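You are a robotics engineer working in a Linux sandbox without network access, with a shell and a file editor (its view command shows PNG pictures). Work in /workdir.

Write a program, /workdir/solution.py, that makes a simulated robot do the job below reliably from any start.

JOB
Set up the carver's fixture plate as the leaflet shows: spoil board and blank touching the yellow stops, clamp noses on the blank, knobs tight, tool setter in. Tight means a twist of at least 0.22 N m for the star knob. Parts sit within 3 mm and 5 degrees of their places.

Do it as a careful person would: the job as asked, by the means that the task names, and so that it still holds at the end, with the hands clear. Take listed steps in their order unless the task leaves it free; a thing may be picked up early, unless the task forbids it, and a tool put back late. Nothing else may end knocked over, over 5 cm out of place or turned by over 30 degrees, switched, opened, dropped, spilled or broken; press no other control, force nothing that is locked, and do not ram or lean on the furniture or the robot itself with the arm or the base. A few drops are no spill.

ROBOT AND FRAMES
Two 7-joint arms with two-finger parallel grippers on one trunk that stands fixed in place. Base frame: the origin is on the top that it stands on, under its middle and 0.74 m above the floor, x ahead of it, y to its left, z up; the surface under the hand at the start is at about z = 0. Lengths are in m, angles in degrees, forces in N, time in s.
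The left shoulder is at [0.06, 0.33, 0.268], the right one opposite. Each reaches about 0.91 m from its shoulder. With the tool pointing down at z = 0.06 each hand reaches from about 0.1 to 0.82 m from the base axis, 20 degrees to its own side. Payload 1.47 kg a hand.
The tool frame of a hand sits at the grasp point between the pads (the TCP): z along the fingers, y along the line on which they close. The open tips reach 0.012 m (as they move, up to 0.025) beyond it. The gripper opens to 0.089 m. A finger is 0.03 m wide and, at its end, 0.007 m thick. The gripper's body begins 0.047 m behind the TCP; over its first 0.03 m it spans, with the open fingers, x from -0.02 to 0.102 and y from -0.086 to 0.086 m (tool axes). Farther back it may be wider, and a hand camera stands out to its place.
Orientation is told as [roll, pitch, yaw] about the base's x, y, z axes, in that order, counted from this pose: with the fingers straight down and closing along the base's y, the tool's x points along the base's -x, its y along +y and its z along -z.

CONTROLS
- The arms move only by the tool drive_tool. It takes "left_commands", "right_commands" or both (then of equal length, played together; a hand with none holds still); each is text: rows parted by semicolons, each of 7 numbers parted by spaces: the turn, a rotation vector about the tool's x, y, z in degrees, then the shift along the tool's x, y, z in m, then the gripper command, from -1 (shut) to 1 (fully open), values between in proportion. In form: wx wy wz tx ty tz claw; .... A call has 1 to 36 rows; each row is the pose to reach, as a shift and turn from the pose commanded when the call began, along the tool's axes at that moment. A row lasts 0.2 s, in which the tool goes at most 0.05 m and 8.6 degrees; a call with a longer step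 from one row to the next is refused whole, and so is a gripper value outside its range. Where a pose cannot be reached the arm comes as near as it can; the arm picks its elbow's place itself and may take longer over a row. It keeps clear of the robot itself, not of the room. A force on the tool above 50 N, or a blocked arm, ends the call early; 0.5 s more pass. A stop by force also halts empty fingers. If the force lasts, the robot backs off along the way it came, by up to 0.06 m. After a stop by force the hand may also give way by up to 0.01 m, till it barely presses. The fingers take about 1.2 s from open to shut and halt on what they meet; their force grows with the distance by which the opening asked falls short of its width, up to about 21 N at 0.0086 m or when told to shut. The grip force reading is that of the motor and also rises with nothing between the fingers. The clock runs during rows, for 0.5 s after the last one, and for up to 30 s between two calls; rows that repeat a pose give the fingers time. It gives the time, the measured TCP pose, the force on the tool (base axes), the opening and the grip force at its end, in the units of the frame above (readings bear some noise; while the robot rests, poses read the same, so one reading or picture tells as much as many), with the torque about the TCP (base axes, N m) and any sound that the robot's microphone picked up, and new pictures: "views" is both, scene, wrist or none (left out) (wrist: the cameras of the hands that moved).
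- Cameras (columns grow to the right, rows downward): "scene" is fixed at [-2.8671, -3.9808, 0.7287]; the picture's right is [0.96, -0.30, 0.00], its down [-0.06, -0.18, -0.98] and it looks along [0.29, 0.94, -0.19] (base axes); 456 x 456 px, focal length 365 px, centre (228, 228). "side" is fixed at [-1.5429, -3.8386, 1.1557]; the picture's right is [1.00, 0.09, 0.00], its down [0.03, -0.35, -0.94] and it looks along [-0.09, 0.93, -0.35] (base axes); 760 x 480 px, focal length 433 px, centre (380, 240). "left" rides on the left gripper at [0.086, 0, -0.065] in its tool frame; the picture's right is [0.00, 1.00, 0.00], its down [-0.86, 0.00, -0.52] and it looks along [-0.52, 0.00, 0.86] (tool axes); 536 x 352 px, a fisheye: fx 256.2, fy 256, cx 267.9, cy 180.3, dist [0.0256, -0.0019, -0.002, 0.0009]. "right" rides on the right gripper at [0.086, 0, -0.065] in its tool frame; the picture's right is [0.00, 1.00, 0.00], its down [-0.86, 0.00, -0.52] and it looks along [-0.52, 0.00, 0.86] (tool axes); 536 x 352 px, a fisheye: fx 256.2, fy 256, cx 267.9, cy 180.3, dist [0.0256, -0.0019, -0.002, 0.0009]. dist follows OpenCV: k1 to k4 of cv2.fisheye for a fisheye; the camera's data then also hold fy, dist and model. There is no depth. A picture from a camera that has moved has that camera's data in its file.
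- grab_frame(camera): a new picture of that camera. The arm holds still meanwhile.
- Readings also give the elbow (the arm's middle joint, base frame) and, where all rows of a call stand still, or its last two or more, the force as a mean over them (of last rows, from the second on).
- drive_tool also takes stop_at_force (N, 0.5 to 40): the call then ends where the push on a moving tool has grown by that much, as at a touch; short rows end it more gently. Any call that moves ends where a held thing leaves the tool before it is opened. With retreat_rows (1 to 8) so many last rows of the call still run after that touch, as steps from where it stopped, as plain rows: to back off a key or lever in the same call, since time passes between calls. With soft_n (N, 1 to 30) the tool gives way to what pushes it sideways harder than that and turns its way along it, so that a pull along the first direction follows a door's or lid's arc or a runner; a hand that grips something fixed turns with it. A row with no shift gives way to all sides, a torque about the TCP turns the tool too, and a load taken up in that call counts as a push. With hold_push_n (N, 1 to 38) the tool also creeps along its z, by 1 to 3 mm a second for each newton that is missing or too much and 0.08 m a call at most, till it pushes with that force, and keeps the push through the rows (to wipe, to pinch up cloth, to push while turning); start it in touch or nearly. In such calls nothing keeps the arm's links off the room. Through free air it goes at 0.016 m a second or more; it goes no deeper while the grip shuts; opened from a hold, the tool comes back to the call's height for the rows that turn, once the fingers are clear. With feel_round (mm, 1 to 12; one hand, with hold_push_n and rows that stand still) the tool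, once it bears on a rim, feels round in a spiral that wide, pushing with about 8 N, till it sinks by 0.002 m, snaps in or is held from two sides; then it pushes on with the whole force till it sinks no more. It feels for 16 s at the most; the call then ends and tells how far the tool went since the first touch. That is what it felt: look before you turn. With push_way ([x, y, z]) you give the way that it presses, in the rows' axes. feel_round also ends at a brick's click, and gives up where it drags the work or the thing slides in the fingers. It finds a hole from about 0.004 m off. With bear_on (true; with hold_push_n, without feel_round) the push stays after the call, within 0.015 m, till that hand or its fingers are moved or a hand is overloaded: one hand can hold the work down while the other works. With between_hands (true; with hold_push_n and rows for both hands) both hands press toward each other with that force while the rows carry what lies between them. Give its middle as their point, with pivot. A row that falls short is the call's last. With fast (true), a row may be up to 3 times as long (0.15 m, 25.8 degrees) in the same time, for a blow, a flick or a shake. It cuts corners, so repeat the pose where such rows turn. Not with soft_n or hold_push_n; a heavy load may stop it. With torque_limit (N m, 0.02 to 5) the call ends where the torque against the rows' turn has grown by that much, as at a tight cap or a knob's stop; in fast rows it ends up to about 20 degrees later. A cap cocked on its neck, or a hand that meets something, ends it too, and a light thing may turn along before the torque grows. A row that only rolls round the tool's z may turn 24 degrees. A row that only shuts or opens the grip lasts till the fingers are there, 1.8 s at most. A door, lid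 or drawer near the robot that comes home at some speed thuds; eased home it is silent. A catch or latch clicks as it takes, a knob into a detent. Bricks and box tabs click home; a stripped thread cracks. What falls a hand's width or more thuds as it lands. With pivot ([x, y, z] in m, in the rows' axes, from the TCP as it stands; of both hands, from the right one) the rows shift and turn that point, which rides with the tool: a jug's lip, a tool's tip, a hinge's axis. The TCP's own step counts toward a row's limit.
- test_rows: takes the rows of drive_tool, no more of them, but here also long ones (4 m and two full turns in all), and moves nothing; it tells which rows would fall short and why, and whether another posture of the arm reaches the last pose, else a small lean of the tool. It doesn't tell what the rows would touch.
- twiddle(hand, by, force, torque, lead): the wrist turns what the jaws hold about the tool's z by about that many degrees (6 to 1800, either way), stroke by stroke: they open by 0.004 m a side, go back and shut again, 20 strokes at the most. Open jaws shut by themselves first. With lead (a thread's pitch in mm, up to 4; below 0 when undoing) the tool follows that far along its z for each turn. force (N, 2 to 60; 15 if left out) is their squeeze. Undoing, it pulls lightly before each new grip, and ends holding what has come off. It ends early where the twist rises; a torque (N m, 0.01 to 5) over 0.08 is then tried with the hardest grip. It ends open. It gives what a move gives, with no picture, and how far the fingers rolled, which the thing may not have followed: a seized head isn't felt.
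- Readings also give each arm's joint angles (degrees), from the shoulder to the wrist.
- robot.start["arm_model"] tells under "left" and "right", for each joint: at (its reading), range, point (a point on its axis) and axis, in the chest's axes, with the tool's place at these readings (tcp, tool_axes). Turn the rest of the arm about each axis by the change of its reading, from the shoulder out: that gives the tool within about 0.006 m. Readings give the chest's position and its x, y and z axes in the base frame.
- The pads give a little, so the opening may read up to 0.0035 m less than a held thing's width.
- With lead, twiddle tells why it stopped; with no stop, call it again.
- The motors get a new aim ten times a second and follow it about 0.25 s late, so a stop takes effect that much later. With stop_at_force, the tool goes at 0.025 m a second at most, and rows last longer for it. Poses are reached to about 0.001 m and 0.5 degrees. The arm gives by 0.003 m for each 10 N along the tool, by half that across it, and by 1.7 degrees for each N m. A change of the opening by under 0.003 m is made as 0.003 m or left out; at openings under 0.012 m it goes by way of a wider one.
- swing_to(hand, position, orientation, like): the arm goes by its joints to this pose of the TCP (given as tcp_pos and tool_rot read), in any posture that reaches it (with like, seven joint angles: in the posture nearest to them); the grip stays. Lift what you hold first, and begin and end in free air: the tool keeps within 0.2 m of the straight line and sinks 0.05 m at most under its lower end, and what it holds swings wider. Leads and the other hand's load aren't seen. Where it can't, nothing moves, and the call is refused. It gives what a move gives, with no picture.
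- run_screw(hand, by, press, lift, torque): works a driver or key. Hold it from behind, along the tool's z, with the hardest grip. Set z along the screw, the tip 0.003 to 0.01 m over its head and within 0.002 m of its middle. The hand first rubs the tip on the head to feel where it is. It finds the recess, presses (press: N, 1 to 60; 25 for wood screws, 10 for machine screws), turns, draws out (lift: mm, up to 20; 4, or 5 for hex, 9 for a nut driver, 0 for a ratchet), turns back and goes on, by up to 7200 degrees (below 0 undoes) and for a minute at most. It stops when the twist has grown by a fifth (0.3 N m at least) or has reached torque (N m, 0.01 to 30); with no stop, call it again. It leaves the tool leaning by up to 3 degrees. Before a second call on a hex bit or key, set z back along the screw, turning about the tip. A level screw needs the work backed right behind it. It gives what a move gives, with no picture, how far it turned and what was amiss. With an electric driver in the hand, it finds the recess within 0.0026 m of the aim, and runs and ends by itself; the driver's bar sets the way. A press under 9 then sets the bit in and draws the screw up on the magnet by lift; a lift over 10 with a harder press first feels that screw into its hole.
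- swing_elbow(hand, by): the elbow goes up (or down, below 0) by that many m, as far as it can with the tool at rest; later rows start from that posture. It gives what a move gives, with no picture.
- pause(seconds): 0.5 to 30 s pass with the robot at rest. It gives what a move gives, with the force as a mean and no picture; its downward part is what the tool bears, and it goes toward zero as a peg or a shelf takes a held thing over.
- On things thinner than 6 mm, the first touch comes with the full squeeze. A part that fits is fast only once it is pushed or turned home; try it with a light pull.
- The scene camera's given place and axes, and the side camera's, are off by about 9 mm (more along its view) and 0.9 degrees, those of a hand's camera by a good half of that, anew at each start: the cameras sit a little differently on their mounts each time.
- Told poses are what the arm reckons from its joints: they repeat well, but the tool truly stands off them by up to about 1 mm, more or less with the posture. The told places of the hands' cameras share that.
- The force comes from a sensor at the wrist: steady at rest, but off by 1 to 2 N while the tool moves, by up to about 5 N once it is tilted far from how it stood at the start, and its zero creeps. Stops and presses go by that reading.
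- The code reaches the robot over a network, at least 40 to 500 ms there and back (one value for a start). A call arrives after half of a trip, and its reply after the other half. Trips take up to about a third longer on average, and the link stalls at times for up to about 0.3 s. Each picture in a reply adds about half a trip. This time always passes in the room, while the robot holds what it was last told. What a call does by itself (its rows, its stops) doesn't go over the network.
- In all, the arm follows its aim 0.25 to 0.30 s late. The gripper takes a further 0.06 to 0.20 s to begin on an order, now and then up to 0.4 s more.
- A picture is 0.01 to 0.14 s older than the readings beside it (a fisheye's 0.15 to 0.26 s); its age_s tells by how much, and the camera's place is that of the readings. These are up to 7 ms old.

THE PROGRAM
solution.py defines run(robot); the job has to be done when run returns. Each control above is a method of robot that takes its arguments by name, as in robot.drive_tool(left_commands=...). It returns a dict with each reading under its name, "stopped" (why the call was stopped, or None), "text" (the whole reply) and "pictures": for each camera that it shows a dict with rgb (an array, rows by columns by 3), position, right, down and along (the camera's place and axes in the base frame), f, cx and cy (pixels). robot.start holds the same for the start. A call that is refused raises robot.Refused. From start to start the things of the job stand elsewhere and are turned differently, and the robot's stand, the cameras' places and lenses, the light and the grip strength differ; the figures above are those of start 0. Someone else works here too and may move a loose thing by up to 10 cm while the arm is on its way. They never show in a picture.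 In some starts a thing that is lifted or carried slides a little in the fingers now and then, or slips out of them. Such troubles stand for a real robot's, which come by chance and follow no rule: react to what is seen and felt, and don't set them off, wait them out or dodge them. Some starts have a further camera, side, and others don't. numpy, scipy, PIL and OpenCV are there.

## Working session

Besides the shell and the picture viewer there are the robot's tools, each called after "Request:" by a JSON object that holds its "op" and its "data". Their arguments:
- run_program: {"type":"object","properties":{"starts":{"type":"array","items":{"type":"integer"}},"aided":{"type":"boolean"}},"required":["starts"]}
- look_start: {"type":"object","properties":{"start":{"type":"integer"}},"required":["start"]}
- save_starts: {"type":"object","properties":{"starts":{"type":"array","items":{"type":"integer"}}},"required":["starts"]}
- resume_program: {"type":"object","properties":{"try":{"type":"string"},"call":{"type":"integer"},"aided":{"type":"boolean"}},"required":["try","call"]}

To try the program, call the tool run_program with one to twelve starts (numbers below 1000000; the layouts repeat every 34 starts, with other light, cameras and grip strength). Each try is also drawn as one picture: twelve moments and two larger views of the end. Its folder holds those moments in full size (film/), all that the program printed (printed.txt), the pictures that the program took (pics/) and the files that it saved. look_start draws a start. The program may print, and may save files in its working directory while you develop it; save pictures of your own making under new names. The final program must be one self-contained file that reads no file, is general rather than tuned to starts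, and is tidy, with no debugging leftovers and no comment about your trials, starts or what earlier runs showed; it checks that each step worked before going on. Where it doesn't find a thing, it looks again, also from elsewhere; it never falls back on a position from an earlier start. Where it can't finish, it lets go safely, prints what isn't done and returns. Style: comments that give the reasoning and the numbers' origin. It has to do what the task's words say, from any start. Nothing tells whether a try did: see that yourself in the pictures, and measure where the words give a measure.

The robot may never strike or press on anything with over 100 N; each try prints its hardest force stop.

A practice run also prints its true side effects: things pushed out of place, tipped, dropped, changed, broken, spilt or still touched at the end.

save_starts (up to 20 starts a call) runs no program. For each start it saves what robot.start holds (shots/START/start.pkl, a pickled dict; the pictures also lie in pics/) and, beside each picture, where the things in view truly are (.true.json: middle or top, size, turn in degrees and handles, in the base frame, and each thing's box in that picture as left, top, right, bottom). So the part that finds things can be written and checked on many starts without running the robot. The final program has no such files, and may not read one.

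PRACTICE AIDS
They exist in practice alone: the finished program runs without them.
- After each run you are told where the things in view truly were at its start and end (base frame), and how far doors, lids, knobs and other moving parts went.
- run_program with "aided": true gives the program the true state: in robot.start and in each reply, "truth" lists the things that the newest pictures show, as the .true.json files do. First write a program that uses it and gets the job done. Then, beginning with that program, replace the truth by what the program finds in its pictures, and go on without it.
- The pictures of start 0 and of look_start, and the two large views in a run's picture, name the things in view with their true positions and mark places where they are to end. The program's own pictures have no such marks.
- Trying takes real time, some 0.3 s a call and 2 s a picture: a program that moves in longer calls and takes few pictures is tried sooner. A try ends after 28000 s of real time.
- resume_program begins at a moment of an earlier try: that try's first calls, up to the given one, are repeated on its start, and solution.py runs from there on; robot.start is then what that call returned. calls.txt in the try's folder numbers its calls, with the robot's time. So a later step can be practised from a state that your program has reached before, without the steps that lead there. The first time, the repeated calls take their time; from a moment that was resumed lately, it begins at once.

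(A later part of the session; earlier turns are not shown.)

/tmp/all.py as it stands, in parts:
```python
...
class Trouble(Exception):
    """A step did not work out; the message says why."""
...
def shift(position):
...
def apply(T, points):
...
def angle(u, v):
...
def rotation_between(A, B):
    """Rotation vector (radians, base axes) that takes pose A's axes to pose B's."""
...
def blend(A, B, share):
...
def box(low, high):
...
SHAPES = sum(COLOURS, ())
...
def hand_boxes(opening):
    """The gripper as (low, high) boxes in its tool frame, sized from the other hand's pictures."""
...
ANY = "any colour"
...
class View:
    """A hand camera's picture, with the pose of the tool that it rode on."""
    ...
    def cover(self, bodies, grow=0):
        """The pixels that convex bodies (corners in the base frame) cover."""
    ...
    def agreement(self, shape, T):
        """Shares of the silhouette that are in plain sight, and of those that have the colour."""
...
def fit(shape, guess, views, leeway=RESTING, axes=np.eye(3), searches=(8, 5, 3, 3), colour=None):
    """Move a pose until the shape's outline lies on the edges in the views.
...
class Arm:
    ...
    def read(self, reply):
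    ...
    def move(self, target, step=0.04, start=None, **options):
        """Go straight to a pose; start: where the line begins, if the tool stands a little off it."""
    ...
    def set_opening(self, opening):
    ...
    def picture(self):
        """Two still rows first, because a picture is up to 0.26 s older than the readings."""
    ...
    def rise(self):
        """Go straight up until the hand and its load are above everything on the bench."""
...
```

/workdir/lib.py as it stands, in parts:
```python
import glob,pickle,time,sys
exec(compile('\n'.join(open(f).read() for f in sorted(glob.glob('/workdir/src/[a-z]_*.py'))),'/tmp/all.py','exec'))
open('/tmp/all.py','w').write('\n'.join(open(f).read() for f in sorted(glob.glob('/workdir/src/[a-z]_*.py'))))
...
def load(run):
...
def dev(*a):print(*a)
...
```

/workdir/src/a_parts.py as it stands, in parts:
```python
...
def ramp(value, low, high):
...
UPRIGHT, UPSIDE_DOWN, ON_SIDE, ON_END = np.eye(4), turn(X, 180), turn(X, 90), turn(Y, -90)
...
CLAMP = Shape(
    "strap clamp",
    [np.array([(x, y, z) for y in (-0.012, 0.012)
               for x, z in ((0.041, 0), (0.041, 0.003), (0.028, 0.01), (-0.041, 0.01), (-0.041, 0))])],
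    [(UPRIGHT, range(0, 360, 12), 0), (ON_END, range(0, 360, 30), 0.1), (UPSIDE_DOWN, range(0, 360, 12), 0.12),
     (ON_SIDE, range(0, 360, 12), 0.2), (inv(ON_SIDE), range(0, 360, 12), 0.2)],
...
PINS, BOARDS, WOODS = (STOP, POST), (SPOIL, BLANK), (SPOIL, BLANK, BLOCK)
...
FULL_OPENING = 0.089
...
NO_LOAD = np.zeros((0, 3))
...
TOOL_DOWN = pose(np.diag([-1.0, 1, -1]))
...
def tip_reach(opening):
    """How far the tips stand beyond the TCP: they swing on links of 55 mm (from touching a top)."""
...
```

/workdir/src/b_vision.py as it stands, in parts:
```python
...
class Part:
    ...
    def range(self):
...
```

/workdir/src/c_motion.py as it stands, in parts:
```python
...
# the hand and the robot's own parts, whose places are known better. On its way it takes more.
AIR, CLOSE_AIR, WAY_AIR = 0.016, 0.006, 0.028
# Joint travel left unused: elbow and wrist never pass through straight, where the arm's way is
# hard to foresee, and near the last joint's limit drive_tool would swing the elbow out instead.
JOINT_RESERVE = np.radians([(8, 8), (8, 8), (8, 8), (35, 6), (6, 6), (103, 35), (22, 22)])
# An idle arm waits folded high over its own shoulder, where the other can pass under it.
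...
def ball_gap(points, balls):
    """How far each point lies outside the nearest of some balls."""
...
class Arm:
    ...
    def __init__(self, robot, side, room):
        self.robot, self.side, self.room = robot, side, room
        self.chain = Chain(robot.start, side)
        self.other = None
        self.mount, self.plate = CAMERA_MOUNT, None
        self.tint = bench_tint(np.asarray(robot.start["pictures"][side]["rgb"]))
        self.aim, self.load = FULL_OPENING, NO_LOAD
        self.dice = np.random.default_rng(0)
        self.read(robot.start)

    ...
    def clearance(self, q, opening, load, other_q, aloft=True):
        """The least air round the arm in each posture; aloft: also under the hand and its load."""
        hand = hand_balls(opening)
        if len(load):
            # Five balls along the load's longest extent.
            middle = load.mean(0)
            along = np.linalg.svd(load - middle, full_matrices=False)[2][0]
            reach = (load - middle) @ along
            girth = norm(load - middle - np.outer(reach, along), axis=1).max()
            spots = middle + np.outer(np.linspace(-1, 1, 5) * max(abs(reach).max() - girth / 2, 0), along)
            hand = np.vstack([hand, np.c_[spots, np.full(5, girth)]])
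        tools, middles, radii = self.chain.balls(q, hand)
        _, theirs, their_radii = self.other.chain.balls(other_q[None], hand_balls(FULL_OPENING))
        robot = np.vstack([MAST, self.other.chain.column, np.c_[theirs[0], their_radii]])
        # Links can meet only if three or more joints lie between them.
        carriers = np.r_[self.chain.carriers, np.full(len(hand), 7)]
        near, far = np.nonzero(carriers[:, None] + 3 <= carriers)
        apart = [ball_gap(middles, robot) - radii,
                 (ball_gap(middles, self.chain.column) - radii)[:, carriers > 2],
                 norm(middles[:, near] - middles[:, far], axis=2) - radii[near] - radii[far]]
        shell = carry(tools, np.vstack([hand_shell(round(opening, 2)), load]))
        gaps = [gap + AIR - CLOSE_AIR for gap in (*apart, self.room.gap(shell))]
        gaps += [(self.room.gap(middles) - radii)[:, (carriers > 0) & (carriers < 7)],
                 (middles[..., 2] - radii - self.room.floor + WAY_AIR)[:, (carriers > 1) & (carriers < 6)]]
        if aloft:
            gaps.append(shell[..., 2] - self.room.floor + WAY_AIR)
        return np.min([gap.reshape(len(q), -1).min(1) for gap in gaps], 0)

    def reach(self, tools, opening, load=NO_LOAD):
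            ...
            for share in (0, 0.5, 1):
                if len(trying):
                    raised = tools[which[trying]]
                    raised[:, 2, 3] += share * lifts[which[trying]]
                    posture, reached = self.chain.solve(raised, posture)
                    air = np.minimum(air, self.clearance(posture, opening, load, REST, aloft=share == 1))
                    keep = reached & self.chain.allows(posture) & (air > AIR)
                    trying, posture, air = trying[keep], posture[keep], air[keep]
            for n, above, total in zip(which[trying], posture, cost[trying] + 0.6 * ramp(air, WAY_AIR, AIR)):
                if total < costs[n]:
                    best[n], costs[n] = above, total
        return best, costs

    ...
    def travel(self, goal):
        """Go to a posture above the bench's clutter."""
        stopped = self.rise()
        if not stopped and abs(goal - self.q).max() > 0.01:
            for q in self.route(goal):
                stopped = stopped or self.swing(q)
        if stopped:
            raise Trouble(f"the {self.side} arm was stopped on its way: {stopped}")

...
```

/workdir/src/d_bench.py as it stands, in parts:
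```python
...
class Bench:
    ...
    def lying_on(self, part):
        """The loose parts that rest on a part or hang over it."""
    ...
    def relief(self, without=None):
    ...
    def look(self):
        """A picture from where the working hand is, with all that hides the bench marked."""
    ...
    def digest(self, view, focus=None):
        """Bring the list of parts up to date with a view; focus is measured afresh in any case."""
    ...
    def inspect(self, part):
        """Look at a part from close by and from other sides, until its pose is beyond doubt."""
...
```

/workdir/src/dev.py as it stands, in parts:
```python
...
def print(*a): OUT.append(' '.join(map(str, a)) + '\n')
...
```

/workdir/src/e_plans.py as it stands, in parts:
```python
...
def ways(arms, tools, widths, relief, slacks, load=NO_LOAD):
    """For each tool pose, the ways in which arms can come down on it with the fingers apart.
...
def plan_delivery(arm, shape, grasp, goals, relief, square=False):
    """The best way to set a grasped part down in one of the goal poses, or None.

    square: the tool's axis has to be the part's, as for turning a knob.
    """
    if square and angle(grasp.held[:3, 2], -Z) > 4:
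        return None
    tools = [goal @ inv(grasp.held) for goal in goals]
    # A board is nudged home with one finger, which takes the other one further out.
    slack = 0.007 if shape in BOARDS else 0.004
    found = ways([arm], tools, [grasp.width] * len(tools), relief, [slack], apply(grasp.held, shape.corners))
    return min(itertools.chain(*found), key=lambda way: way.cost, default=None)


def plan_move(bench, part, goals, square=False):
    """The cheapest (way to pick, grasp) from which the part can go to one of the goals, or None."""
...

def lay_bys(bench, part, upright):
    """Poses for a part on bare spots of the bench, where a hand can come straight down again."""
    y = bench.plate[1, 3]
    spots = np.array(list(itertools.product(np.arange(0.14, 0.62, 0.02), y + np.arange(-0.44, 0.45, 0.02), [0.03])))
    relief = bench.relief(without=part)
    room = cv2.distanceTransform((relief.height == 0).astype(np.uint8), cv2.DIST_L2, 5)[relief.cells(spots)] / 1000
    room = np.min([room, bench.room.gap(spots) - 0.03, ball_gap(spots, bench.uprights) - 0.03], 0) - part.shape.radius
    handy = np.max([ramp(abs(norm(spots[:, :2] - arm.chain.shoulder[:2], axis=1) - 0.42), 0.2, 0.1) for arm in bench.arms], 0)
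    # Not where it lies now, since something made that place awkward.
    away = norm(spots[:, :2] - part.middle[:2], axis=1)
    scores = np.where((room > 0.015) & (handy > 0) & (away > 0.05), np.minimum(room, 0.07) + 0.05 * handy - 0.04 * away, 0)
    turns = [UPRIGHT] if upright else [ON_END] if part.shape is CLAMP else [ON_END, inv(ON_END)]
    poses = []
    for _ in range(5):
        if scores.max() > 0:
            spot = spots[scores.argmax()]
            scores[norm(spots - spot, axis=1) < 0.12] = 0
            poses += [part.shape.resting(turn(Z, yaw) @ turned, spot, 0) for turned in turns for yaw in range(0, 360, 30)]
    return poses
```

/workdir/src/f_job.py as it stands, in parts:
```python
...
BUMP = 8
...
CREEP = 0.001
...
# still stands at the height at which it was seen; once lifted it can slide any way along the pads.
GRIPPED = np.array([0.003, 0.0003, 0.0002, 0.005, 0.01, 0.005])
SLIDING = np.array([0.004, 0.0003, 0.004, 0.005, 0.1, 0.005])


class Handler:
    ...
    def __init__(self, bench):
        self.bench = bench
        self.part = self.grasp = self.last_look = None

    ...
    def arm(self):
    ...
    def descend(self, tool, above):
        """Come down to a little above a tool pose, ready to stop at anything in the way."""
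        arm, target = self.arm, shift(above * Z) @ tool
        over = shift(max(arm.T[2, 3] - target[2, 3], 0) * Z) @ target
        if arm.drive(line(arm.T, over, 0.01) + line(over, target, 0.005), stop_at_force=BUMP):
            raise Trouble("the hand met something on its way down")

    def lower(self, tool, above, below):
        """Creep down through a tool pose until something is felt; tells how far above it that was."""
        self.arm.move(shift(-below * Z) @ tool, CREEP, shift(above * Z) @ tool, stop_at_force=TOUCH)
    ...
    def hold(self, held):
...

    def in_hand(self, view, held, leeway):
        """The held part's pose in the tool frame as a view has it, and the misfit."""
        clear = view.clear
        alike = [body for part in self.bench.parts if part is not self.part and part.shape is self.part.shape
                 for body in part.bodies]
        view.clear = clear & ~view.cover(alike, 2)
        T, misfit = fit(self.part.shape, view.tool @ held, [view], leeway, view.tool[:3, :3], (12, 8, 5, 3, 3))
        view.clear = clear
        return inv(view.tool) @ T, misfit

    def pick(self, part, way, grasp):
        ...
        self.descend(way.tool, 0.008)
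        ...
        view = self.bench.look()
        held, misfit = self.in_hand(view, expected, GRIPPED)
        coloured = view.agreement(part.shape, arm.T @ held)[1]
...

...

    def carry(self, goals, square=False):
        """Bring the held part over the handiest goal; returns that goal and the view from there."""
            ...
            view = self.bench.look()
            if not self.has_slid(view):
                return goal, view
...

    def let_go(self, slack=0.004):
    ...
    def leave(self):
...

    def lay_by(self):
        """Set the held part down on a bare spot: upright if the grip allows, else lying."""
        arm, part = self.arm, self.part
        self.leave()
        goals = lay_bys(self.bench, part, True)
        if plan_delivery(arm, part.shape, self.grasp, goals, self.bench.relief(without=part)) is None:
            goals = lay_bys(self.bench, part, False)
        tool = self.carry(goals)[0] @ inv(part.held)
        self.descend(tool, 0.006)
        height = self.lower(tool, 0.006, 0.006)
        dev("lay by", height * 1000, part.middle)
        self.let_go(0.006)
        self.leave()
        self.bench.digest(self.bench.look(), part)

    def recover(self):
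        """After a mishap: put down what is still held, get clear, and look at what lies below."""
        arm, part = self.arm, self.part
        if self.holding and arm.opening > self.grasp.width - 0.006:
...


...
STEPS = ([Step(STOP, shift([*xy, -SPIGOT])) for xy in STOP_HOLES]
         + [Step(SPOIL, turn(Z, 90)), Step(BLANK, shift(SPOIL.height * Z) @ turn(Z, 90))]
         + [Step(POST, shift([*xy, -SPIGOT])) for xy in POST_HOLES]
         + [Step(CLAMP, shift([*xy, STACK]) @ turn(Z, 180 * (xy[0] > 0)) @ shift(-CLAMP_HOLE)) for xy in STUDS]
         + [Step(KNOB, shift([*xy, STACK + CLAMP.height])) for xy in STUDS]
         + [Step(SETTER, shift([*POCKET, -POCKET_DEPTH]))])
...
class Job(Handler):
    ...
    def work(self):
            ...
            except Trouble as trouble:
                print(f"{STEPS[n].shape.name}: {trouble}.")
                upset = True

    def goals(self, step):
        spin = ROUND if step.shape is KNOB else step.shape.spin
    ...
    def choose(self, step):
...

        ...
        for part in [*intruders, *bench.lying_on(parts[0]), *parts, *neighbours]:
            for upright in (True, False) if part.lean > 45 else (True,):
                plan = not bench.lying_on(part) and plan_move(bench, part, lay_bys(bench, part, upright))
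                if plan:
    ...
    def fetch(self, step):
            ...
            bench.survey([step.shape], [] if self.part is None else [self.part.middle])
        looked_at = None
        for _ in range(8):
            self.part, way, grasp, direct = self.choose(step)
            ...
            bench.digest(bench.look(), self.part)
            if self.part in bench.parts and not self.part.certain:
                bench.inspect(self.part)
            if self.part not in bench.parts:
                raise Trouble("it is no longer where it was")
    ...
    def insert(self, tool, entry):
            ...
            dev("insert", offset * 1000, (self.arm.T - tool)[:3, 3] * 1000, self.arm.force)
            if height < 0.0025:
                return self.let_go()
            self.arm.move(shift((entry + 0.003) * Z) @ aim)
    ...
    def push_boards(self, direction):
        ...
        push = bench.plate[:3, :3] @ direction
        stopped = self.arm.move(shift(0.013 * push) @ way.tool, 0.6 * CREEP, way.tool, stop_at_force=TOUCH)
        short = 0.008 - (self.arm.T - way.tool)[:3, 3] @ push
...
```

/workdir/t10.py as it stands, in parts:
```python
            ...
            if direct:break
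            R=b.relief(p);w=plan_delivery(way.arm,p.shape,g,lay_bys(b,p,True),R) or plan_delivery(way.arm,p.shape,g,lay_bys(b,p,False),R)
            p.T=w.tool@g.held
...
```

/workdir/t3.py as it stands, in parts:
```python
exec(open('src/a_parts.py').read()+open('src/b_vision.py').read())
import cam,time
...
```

```bash
cd /workdir && python3 - <<'EOF'
import re
def sub(path, old, new, count=1):
    s=open(path).read()
    assert s.count(old)>=1, (path, old)
    assert count!=1 or s.count(old)==1, (path, old, s.count(old))
    open(path,'w').write(s.replace(old,new))
F='src/f_job.py'
s=open(F).read()
a=s.index('    def in_hand(self'); b=s.index('    def carry(self')
s=s[:a]+'''    def in_hand(self, held, leeway, searches):
        """The held part's pose in the tool frame as the newest picture has it, and the misfit.

        Any change of colour counts as an edge: the hand's shadow and the glare alter the part's own.
        """
        view = self.arm.view()
        T, misfit = fit(self.part.shape, view.tool @ held, [view], leeway, view.tool[:3, :3], searches, ANY)
        return inv(view.tool) @ T, misfit

    def pick(self, part, way, grasp):
        arm, self.part, self.grasp = self.arm, part, grasp
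        self.descend(way.tool, 0.008)
        if arm.move(way.tool, 2 * CREEP, shift(0.008 * Z) @ way.tool, stop_at_force=BUMP) and arm.T[2, 3] > way.tool[2, 3] + 0.002:
            raise Trouble("the fingers met something beside it")
        # The pads centre the part between them; along them it stays where it was.
        expected = shift((inv(arm.T) @ way.tool)[:3, 3] * (1, 0, 1)) @ grasp.held
        arm.set_opening(0)
        # The pads give by up to 3.5 mm, and a knob is 3 mm wider over two opposite lobes.
        if not -0.0045 < arm.opening - grasp.width < 0.0035:
            raise Trouble("the fingers did not close on it")
        view = arm.picture()
        held, misfit = self.in_hand(expected, GRIPPED, (6, 4, 3, 3))
        coloured = view.agreement(part.shape, arm.T @ held)[1]
        dev("grip", part.shape.name, arm.side, "tilt", round(angle(way.tool[:3, 2], -Z)), "open", arm.opening, "at", part.middle, "fit", (held - expected)[:3, 3] * 1000, misfit, coloured, "q", np.degrees(arm.q).round().astype(int).tolist())
        if coloured < 0.5 or misfit > 0.6 or norm((held - expected)[:3, 3]) > 0.004:
            raise Trouble("it does not sit in the fingers as planned")
        # The sighting before the grip and the one in it are about equally good.
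        self.hold(blend(expected, held, 0.5))
        if arm.move(shift(0.015 * Z) @ arm.T, 0.005) or arm.rise():
            raise Trouble("it did not come up with the hand")

    def has_slid(self):
        """Take up a new pose in the fingers if it suits the newest picture clearly better."""
        if self.arm.opening < self.grasp.width - 0.006:
            raise Trouble("it has slipped out of the fingers")
        as_before = self.in_hand(self.part.held, FIRM, (3, 3))[1]
        held, misfit = self.in_hand(self.part.held, SLIDING, (12, 8, 5, 3, 3))
        dev("in hand", (held - self.part.held)[:3, 3] * 1000, np.degrees(rotation_between(self.part.held, held))[1], as_before, misfit, "SLID" * int(misfit < as_before - 0.12))
        if misfit > as_before - 0.12:
            return False
        self.hold(held)
        return True

'''+s[b:]
open(F,'w').write(s)
sub(F,'''GRIPPED = np.array([0.003, 0.0003, 0.0002, 0.005, 0.01, 0.005])
SLIDING = np.array([0.004, 0.0003, 0.004, 0.005, 0.1, 0.005])''','''GRIPPED = np.array([0.003, 0.0003, 0.0002, 0.005, 0.01, 0.005])
FIRM = np.array([0.0002, 0.0003, 0.0002, 0.005, 0.005, 0.005])
SLIDING = np.array([0.001, 0.0003, 0.004, 0.005, 0.1, 0.005])''')
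sub(F,'self.part = self.grasp = self.last_look = None','self.part = self.grasp = None')
sub(F,'if not self.has_slid(view):','if not self.has_slid():')
EOF
cat > t27.py <<'EOF'
from lib import *
SH={s.name:s for s in SHAPES}
def mk(c,sh):
    p={**c['pic'],'rgb':cv2.imdecode(np.frombuffer(c['pic']['rgb'],np.uint8),1)}
    v=View(p,c['side'],c['tool'],c['mount'],c['tint'])
    v.clear&=~v.cover([apply(v.tool,box(*s)) for s in hand_boxes(sh.pinches[0][1]-.001)[:9]],2)
    return v
def ih(sh,v,held,lee,se=(6,4,3,3)):
    T,m=fit(sh,v.tool@held,[v],lee,v.tool[:3,:3],se,ANY);return inv(v.tool)@T,m
def cases(pat='*'):
    return [c for f in sorted(glob.glob(f'cases/{pat}.pkl')) for c in pickle.load(open(f,'rb'))]
if __name__=='__main__':
    for c in sorted(cases(),key=lambda c:c['shape']):
        sh=SH[c['shape']];v=mk(c['views'][0],sh);E=c['expected']
        H,m=ih(sh,v,E,GRIPPED);B=blend(E,H,.5)
        out=f"{c['run'][2:]:10s}{c['views'][0]['i']:4d} {sh.name[-5:]} {v.side[0]} tilt{angle(E[:3,2],-Z):3.0f} x{(H-E)[0,3]*1e3:5.1f} m{m:.2f} c{v.agreement(sh,v.tool@H)[1]:.2f}"
        for w in c['views'][1:2]:
            v=mk(w,sh)
            for d in ((0,0,0),(0,0,-.003),(.003,0,0)):
                B2=shift(d)@B
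                m0=ih(sh,v,B2,FIRM,(3,3))[1];N,m=ih(sh,v,B2,SLIDING,(12,8,5,3,3));out+=f" | {m0:.2f}>{m:.2f}{'*' if m<m0-.12 else ' '} {(N-B)[0,3]*1e3:4.1f} {(N-B)[2,3]*1e3:4.1f} {np.degrees(rotation_between(B,N))[1]:4.1f}"
        print(out)
EOF
export OMP_NUM_THREADS=1; python3 t27.py
```

```text
0_start4   151 blank r tilt  0 x  1.1 m0.29 c0.99 | 0.04>0.03  -0.0  1.0 -0.2 | 0.36>0.03* -0.0  0.9 -0.2 | 0.36>0.03*  0.1  0.7 -0.3
3_start13  168 blank r tilt  0 x  1.7 m0.23 c0.99 | 0.04>0.04   0.1  0.2 -0.1 | 0.28>0.04*  0.1  0.2 -0.1 | 0.37>0.05*  0.2 -0.0 -0.2
3_start4   161 blank r tilt  0 x  0.9 m0.29 c0.99 | 0.02>0.02  -0.1  0.5 -0.4 | 0.30>0.02* -0.1  0.5 -0.4 | 0.35>0.02*  0.0  0.3 -0.5
3_start5   211 blank l tilt  0 x -0.7 m0.12 c1.00 | 0.22>0.10  -0.8  1.0 -0.3 | 0.79>0.10* -0.8  1.0 -0.3 | 0.33>0.11*  0.6  0.8 -0.5
0_start4   185  post r tilt  0 x  0.1 m0.03 c0.92 | 0.14>0.13  -0.8  0.7 -0.2 | 0.80>0.13* -0.8  0.6 -0.3 | 0.94>0.14*  0.2 -0.7 -1.4
0_start4   205  post r tilt  0 x  0.1 m0.05 c0.91 | 0.03>0.02  -0.9  1.1  0.4 | 0.85>0.02* -0.8  1.0  0.4 | 0.72>0.05*  0.2 -0.3 -0.7
0_start4   224  post l tilt  0 x  0.4 m0.14 c0.90 | 0.04>0.02  -1.1  1.4 -0.1 | 0.88>0.02* -1.0  1.3 -0.1 | 0.63>0.08*  0.0 -0.2 -1.7
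3_start13  204  post l tilt 15 x -0.1 m0.04 c0.90 | 0.05>0.04  -0.4  0.3  0.5 | 0.71>0.04* -0.3  0.2  0.5 | 0.88>0.08*  1.0 -1.0  0.3
3_start13  224  post l tilt  0 x -0.2 m0.05 c0.91 | 0.04>0.03  -0.5  0.4  0.3 | 0.71>0.03* -0.4  0.3  0.3 | 0.97>0.09*  0.9 -1.1 -1.1
3_start13  247  post r tilt  0 x -0.0 m0.02 c0.91 | 0.06>0.04  -0.3  0.5  0.9 | 0.86>0.04* -0.2  0.4  0.9 | 1.00>0.06*  0.9 -0.9 -0.2
3_start4   197  post l tilt  0 x  1.3 m0.14 c0.89 | 0.19>0.09  -0.7  1.5  0.2 | 0.91>0.08* -0.6  1.4  0.1 | 0.62>0.18*  0.4 -0.2 -1.5
3_start4   216  post l tilt  0 x  0.1 m0.04 c0.91 | 0.07>0.06  -0.5  0.4 -0.4 | 0.88>0.05* -0.4  0.3 -0.4 | 0.88>0.11*  0.7 -1.2 -1.9
3_start4   235  post l tilt  0 x  0.1 m0.05 c0.92 | 0.11>0.11  -0.5  0.3 -0.4 | 0.93>0.12* -0.4  0.2 -0.6 | 0.94>0.15*  0.7 -1.4 -2.1
0_start4   117 board r tilt 15 x  1.4 m0.09 c1.00 | 0.14>0.14  -0.4  0.5 -0.0 | 0.20>0.14  -0.4  0.4 -0.0 | 0.23>0.14   1.0  0.2 -0.3
3_start13  134 board r tilt 15 x -0.4 m0.15 c1.00 | 0.06>0.06  -0.2 -0.1 -0.4 | 0.20>0.36  -1.0 -2.5 -2.5 | 0.49>0.06* -0.1 -0.2 -0.4
3_start4   127 board r tilt 15 x  0.6 m0.09 c1.00 | 0.13>0.13  -0.6  0.3  0.0 | 0.19>0.13  -0.6  0.3  0.0 | 0.20>0.13   0.8  0.0 -0.2
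3_start5   171 board l tilt  0 x -1.2 m0.10 c1.00 | 0.03>0.03   0.9 -0.0 -0.2 | 0.42>0.03*  1.0 -0.1 -0.2 | 0.36>0.03*  1.0 -0.2 -0.2
0_start4   305  knob r tilt  0 x  0.3 m0.19 c0.83
3_start4   307  knob r tilt  0 x  0.1 m0.25 c0.74 | 0.10>0.08  -0.2  0.2 -1.3 | 0.98>0.09* -0.1  0.1 -1.2 | 0.76>0.10*  2.5 -1.7  1.4
3_start4   326  knob r tilt  0 x  0.4 m0.22 c0.78 | 0.17>0.17  -0.0  0.3 -1.1 | 0.88>0.18*  0.1  0.2 -1.0 | 0.64>0.18*  2.7 -1.7  1.6
3_start4   346  knob r tilt 30 x  0.3 m0.24 c0.82 | 0.09>0.08   0.1  0.0 -1.8 | 1.00>0.07*  0.3 -0.2 -1.7 | 0.75>0.06*  2.6 -2.7 -0.3
3_start4   363  knob r tilt  0 x  0.1 m0.17 c0.75 | 0.13>0.11  -0.1  0.2 -1.0 | 1.00>0.11*  0.0  0.1 -0.9 | 0.80>0.13*  2.7 -1.8  1.8
0_start4   243 clamp l tilt  0 x -1.0 m0.06 c0.98 | 0.08>0.04   1.1  0.9 -2.1 | 0.27>0.04*  1.1  0.8 -2.1 | 0.21>0.05*  1.3  0.3 -1.9
0_start4   267 clamp r tilt  0 x  1.3 m0.05 c0.93 | 0.04>0.03  -0.3  1.4  0.2 | 0.84>0.03* -0.2  1.3  0.2 | 0.49>0.04*  0.5  0.5  0.5
0_start4   286 clamp r tilt  0 x -0.2 m0.02 c0.95 | 0.01>0.01  -0.4  0.4  0.4 | 0.23>0.01* -0.4  0.3  0.4 | 0.49>0.01*  0.0 -0.3  0.6
3_start13  264 clamp r tilt  0 x  0.8 m0.08 c0.93 | 0.07>0.04  -0.6  0.9 -0.9 | 0.76>0.04* -0.5  0.8 -0.8 | 0.79>0.06*  0.5 -0.4 -0.4
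3_start4   251 clamp l tilt  0 x  0.7 m0.08 c0.94 | 0.05>0.03  -0.6  1.0 -0.8 | 0.77>0.03* -0.5  0.9 -0.8 | 0.76>0.04*  0.3 -0.1 -0.4
3_start4   270 clamp r tilt  0 x -1.2 m0.07 c0.96 | 0.09>0.06   1.4  0.8 -1.9 | 0.21>0.06*  1.4  0.7 -1.9 | 0.18>0.04*  1.7  2.4  2.1
3_start4   289 clamp r tilt  0 x -0.4 m0.02 c0.96 | 0.01>0.01  -0.5 -0.0  0.3 | 0.23>0.01* -0.4 -0.1  0.4 | 0.47>0.01*  0.0 -0.7  0.6
3_start4   383 etter r tilt 15 x -1.3 m0.32 c0.90 | 0.20>0.17  -1.1  0.0 -0.9 | 0.46>0.18* -0.9 -0.1 -0.8 | 0.93>0.70*  5.8 -0.4 22.6
0_start13   54  stop r tilt  0 x  0.1 m0.20 c0.72 | 0.20>0.19  -0.5  0.6 -0.8 | 0.74>0.19* -0.3  0.5 -0.6 | 0.90>0.28*  1.3 -2.2 -4.5
0_start13   76  stop r tilt  0 x  0.1 m0.13 c0.65 | 0.12>0.11  -0.7  0.2 -1.1 | 0.75>0.11* -0.6  0.1 -1.0 | 0.99>0.19*  1.3 -2.5 -4.5
0_start13   98  stop r tilt 60 x -0.3 m0.27 c0.81 | 0.10>0.02   0.1  1.4  0.8 | 1.00>0.02*  0.3  1.3  0.9 | 0.78>0.03*  3.2 -0.7  3.0
0_start13  119  stop r tilt  0 x -2.6 m0.22 c0.95 | 0.35>0.12*  0.2 -0.9  1.8 | 0.69>0.11*  0.3 -1.0  1.6 | 0.96>0.23*  2.0 -3.4 -1.9
0_start4    53  stop r tilt  0 x -0.1 m0.19 c0.67 | 0.10>0.11  -0.9  0.5 -1.8 | 0.74>0.11* -0.8  0.3 -2.1 | 1.00>0.22*  1.0 -2.4 -5.2
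0_start4    75  stop r tilt  0 x  0.7 m0.11 c0.74 | 0.11>0.10  -0.5  0.8 -0.5 | 0.89>0.12* -0.4  0.7 -0.5 | 0.94>0.20*  1.4 -2.1 -4.3
0_start4    95  stop r tilt  0 x -0.0 m0.13 c0.69 | 0.18>0.18  -0.8  0.5 -1.2 | 0.87>0.21* -0.7  0.3 -1.5 | 0.96>0.28*  1.2 -2.3 -4.7
3_start13   53  stop r tilt  0 x  0.3 m0.16 c0.69 | 0.08>0.06  -0.6  0.5 -0.9 | 0.82>0.07* -0.6  0.4 -0.9 | 0.99>0.20*  1.3 -2.3 -4.4
3_start13   76  stop r tilt  0 x  0.7 m0.18 c0.79 | 0.11>0.09  -0.8  0.4 -1.4 | 0.53>0.24*  1.6 -2.6  3.1 | 0.97>0.23*  1.2 -2.4 -4.6
3_start13  105  stop r tilt  0 x -0.1 m0.15 c0.65 | 0.04>0.04  -0.5  0.2 -0.4 | 0.73>0.04* -0.4  0.1 -0.4 | 1.00>0.18*  1.4 -2.5 -3.8
3_start4    55  stop r tilt  0 x  0.3 m0.21 c0.67 | 0.10>0.10  -0.6  0.5 -0.8 | 0.82>0.11* -0.5  0.3 -1.0 | 0.98>0.21*  1.3 -2.3 -4.3
3_start4    79  stop r tilt  0 x  0.2 m0.15 c0.68 | 0.15>0.15  -0.4  0.2 -0.1 | 0.79>0.15* -0.3  0.1 -0.3 | 0.91>0.26*  1.5 -2.6 -3.7
3_start4   103  stop r tilt  0 x -0.2 m0.14 c0.71 | 0.13>0.11  -0.6  0.1 -0.6 | 0.81>0.12* -0.5 -0.0 -0.8 | 0.85>0.20*  1.4 -2.7 -4.1
3_start5    40  stop l tilt  0 x -0.2 m0.32 c0.78 | 0.16>0.14  -0.8  0.7 -0.6 | 0.66>0.15* -0.7  0.5 -0.9 | 0.98>0.22*  1.0 -2.3 -4.7
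3_start5    65  stop l tilt 15 x  0.7 m0.23 c0.76 | 0.25>0.16  -1.2  1.6 -0.3 | 0.60>0.19* -1.1  1.4 -0.9 | 0.89>0.58* -3.7  3.9 -19.7
3_start5   123  stop l tilt  0 x -0.2 m0.17 c0.59 | 0.13>0.12  -0.9  0.5 -0.9 | 0.58>0.11* -0.8  0.4 -0.9 | 1.00>0.23*  1.0 -2.6 -5.0
3_start5   147  stop l tilt  0 x -0.0 m0.13 c0.68 | 0.20>0.18  -0.8  0.7 -0.9 | 0.74>0.18* -0.6  0.5 -1.2 | 0.95>0.24*  1.1 -2.3 -4.9
3_start7    40  stop l tilt  0 x  0.7 m0.16 c0.68 | 0.07>0.06  -0.6  0.6 -0.6 | 0.81>0.07* -0.5  0.5 -0.8 | 1.00>0.18*  1.4 -2.3 -4.1
3_start7    74  stop l tilt 30 x  0.1 m0.10 c0.86 | 0.06>0.42   3.1 -0.6 14.7 | 0.56>0.46   3.6 -1.1 15.7 | 0.66>0.08*  1.0 -1.5  0.8
```

```bash
cd /workdir && cat > ed.py <<'EOF'
def sub(path, old, new, count=1):
    path='/workdir/src/'+path if '/' not in path else path
    s=open(path).read()
    assert s.count(old)==count, (path, old, s.count(old))
    open(path,'w').write(s.replace(old,new))
def between(path, a, b, new):
    path='/workdir/src/'+path
    s=open(path).read()
    assert s.count(a)==1,(a,s.count(a))
    i=s.index(a); j=s.index(b,i+1) if b else len(s)
    open(path,'w').write(s[:i]+new+s[j:])
A,B,C,D,E,F='a_parts.py','b_vision.py','c_motion.py','d_bench.py','e_plans.py','f_job.py'
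EOF
python3 - <<'EOF'
from ed import *
sub(F,'def in_hand(self, held, leeway, searches):','def in_hand(self, view, held, leeway, searches=(6, 4, 3, 3)):')
sub(F,'''as the newest picture has it, and the misfit.''','''as a view has it, and the misfit.''')
sub(F,'''        view = self.arm.view()
        T, misfit = fit(''','''        T, misfit = fit(''')
sub(F,'self.in_hand(expected, GRIPPED, (6, 4, 3, 3))','self.in_hand(view, expected, GRIPPED)')
sub(F,'''        as_before = self.in_hand(self.part.held, FIRM, (3, 3))[1]
        held, misfit = self.in_hand(self.part.held, SLIDING, (12, 8, 5, 3, 3))
''','''        view = self.arm.view()
        as_before = self.in_hand(view, self.part.held, FIRM, (3, 3))[1]
        starts = [shift([x, 0, z]) @ self.part.held for x, z in ((0, 0), (0, 0.003), (0, 0.006), (0, 0.01), (0.003, 0))]
        held, misfit = min((self.in_hand(view, start, SLIDING) for start in starts), key=lambda result: result[1])
''')
# insert / push
sub(F,'if height < 0.0025:\n                return self.let_go()','if height < entry / 2:\n                return self.let_go()')
sub(F,'shift(0.013 * push)','shift(0.016 * push)')
# descend checks arrival
sub(F,'''            raise Trouble("the hand met something on its way down")
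''','''            raise Trouble("the hand met something on its way down")
        if norm((arm.T - target)[:3, 3]) > 0.003:
            raise Trouble("the arm fell short on its way down")
''')
# lay_by
between(F,'    def lay_by(self)','    def recover(self)','''    def lay_by(self):
        """Set the held part down on a bare spot: upright if the grip allows, else lying or as it hangs."""
        arm, part, bench = self.arm, self.part, self.bench
        self.leave()
        lowest = max(tip_reach(self.grasp.width) + 0.002 - arm.load[:, 2].max(), 0)
        for turns, level in (([UPRIGHT], 0), (lying(part.shape), 0), ([TOOL_DOWN @ part.held], lowest)):
            goals = lay_bys(bench, part, turns, level)
            if plan_delivery(arm, part.shape, self.grasp, goals, bench.relief(without=part)):
                break
        tool = self.carry(goals)[0] @ inv(part.held)
        self.descend(tool, 0.006)
        height = self.lower(tool, 0.006, 0.006)
        dev("lay by", height * 1000, part.middle)
        self.let_go(0.006)
        self.leave()
        bench.digest(bench.look(), part)

''')
sub(F,'''            for upright in (True, False) if part.lean > 45 else (True,):
                plan = not bench.lying_on(part) and plan_move(bench, part, lay_bys(bench, part, upright))''','''            for turns in ([UPRIGHT], lying(part.shape))[:1 + (part.lean > 45)]:
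                plan = not bench.lying_on(part) and plan_move(bench, part, lay_bys(bench, part, turns))''')
sub(E,'''def lay_bys(bench, part, upright):
''','''def lying(shape):
    return [ON_END] if shape is CLAMP else [ON_END, inv(ON_END)]


def lay_bys(bench, part, turns, level=0):
''')
sub(E,'''    turns = [UPRIGHT] if upright else [ON_END] if part.shape is CLAMP else [ON_END, inv(ON_END)]
''','')
sub(E,'turned, spot, 0) for','turned, spot, level) for')
sub(E,'''    # A board is nudged home with one finger, which takes the other one further out.
    slack = 0.007 if shape in BOARDS else 0.004
    found = ways([arm], tools, [grasp.width] * len(tools), relief, [slack], apply''','''    found = ways([arm], tools, [grasp.width] * len(tools), relief, [0.004], apply''')
# fetch
sub(F,'''        looked_at = None
        for _ in range(8):''','''        looked_at, inspected = None, []
        for _ in range(8):''')
sub(F,'''            if self.part in bench.parts and not self.part.certain:
                bench.inspect(self.part)
''','''            if self.part in bench.parts and not self.part.certain and self.part not in inspected:
                bench.inspect(self.part)
                inspected.append(self.part)
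''')
# shunned postures, air
sub(C,'''        self.aim, self.load = FULL_OPENING, NO_LOAD
''','''        self.aim, self.load = FULL_OPENING, NO_LOAD
        self.tried, self.shunned = self.chain.told, []
''')
sub(C,'''        apart = [ball_gap(middles, robot) - radii,
''','''        apart = [ball_gap(middles, robot) - radii - SWING_AIR * aloft,
''')
sub(C,'''AIR, CLOSE_AIR, WAY_AIR = 0.016, 0.006, 0.028
''','''AIR, CLOSE_AIR, WAY_AIR = 0.016, 0.006, 0.028
# swing_to wants this much more than drive_tool toward the mast and the other arm.
SWING_AIR = 0.01
''')
sub(C,'''            for n, above, total in zip(which[trying], posture, cost[trying] + 0.6 * ramp(air, WAY_AIR, AIR)):
''','''            totals = cost[trying] + 0.6 * ramp(air, WAY_AIR, AIR)
            for shunned in self.shunned:
                totals += ramp(norm(posture - shunned, axis=1), 0.5, 0.2)
            for n, above, total in zip(which[trying], posture, totals):
''')
sub(C,'''        """Go to a posture above the bench's clutter."""
        stopped''','''        """Go to a posture above the bench's clutter."""
        self.tried = goal
        stopped''')
sub(F,'''                print(f"{STEPS[n].shape.name}: {trouble}.")
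''','''                print(f"{STEPS[n].shape.name}: {trouble}.")
                # Whatever the cause, another posture is worth trying next.
                self.arm.shunned.append(self.arm.tried)
''')
EOF
grep -n "SWING_AIR" src/*.py; sed -i 's/lay_bys(b,p,True)/lay_bys(b,p,[UPRIGHT])/; s/lay_bys(b,p,False)/lay_bys(b,p,lying(p.shape))/' t10.py; ./build.sh
```

```text
src/c_motion.py:10:SWING_AIR = 0.01
src/c_motion.py:256:        apart = [ball_gap(middles, robot) - radii - SWING_AIR * aloft,
2031 solution.py
```

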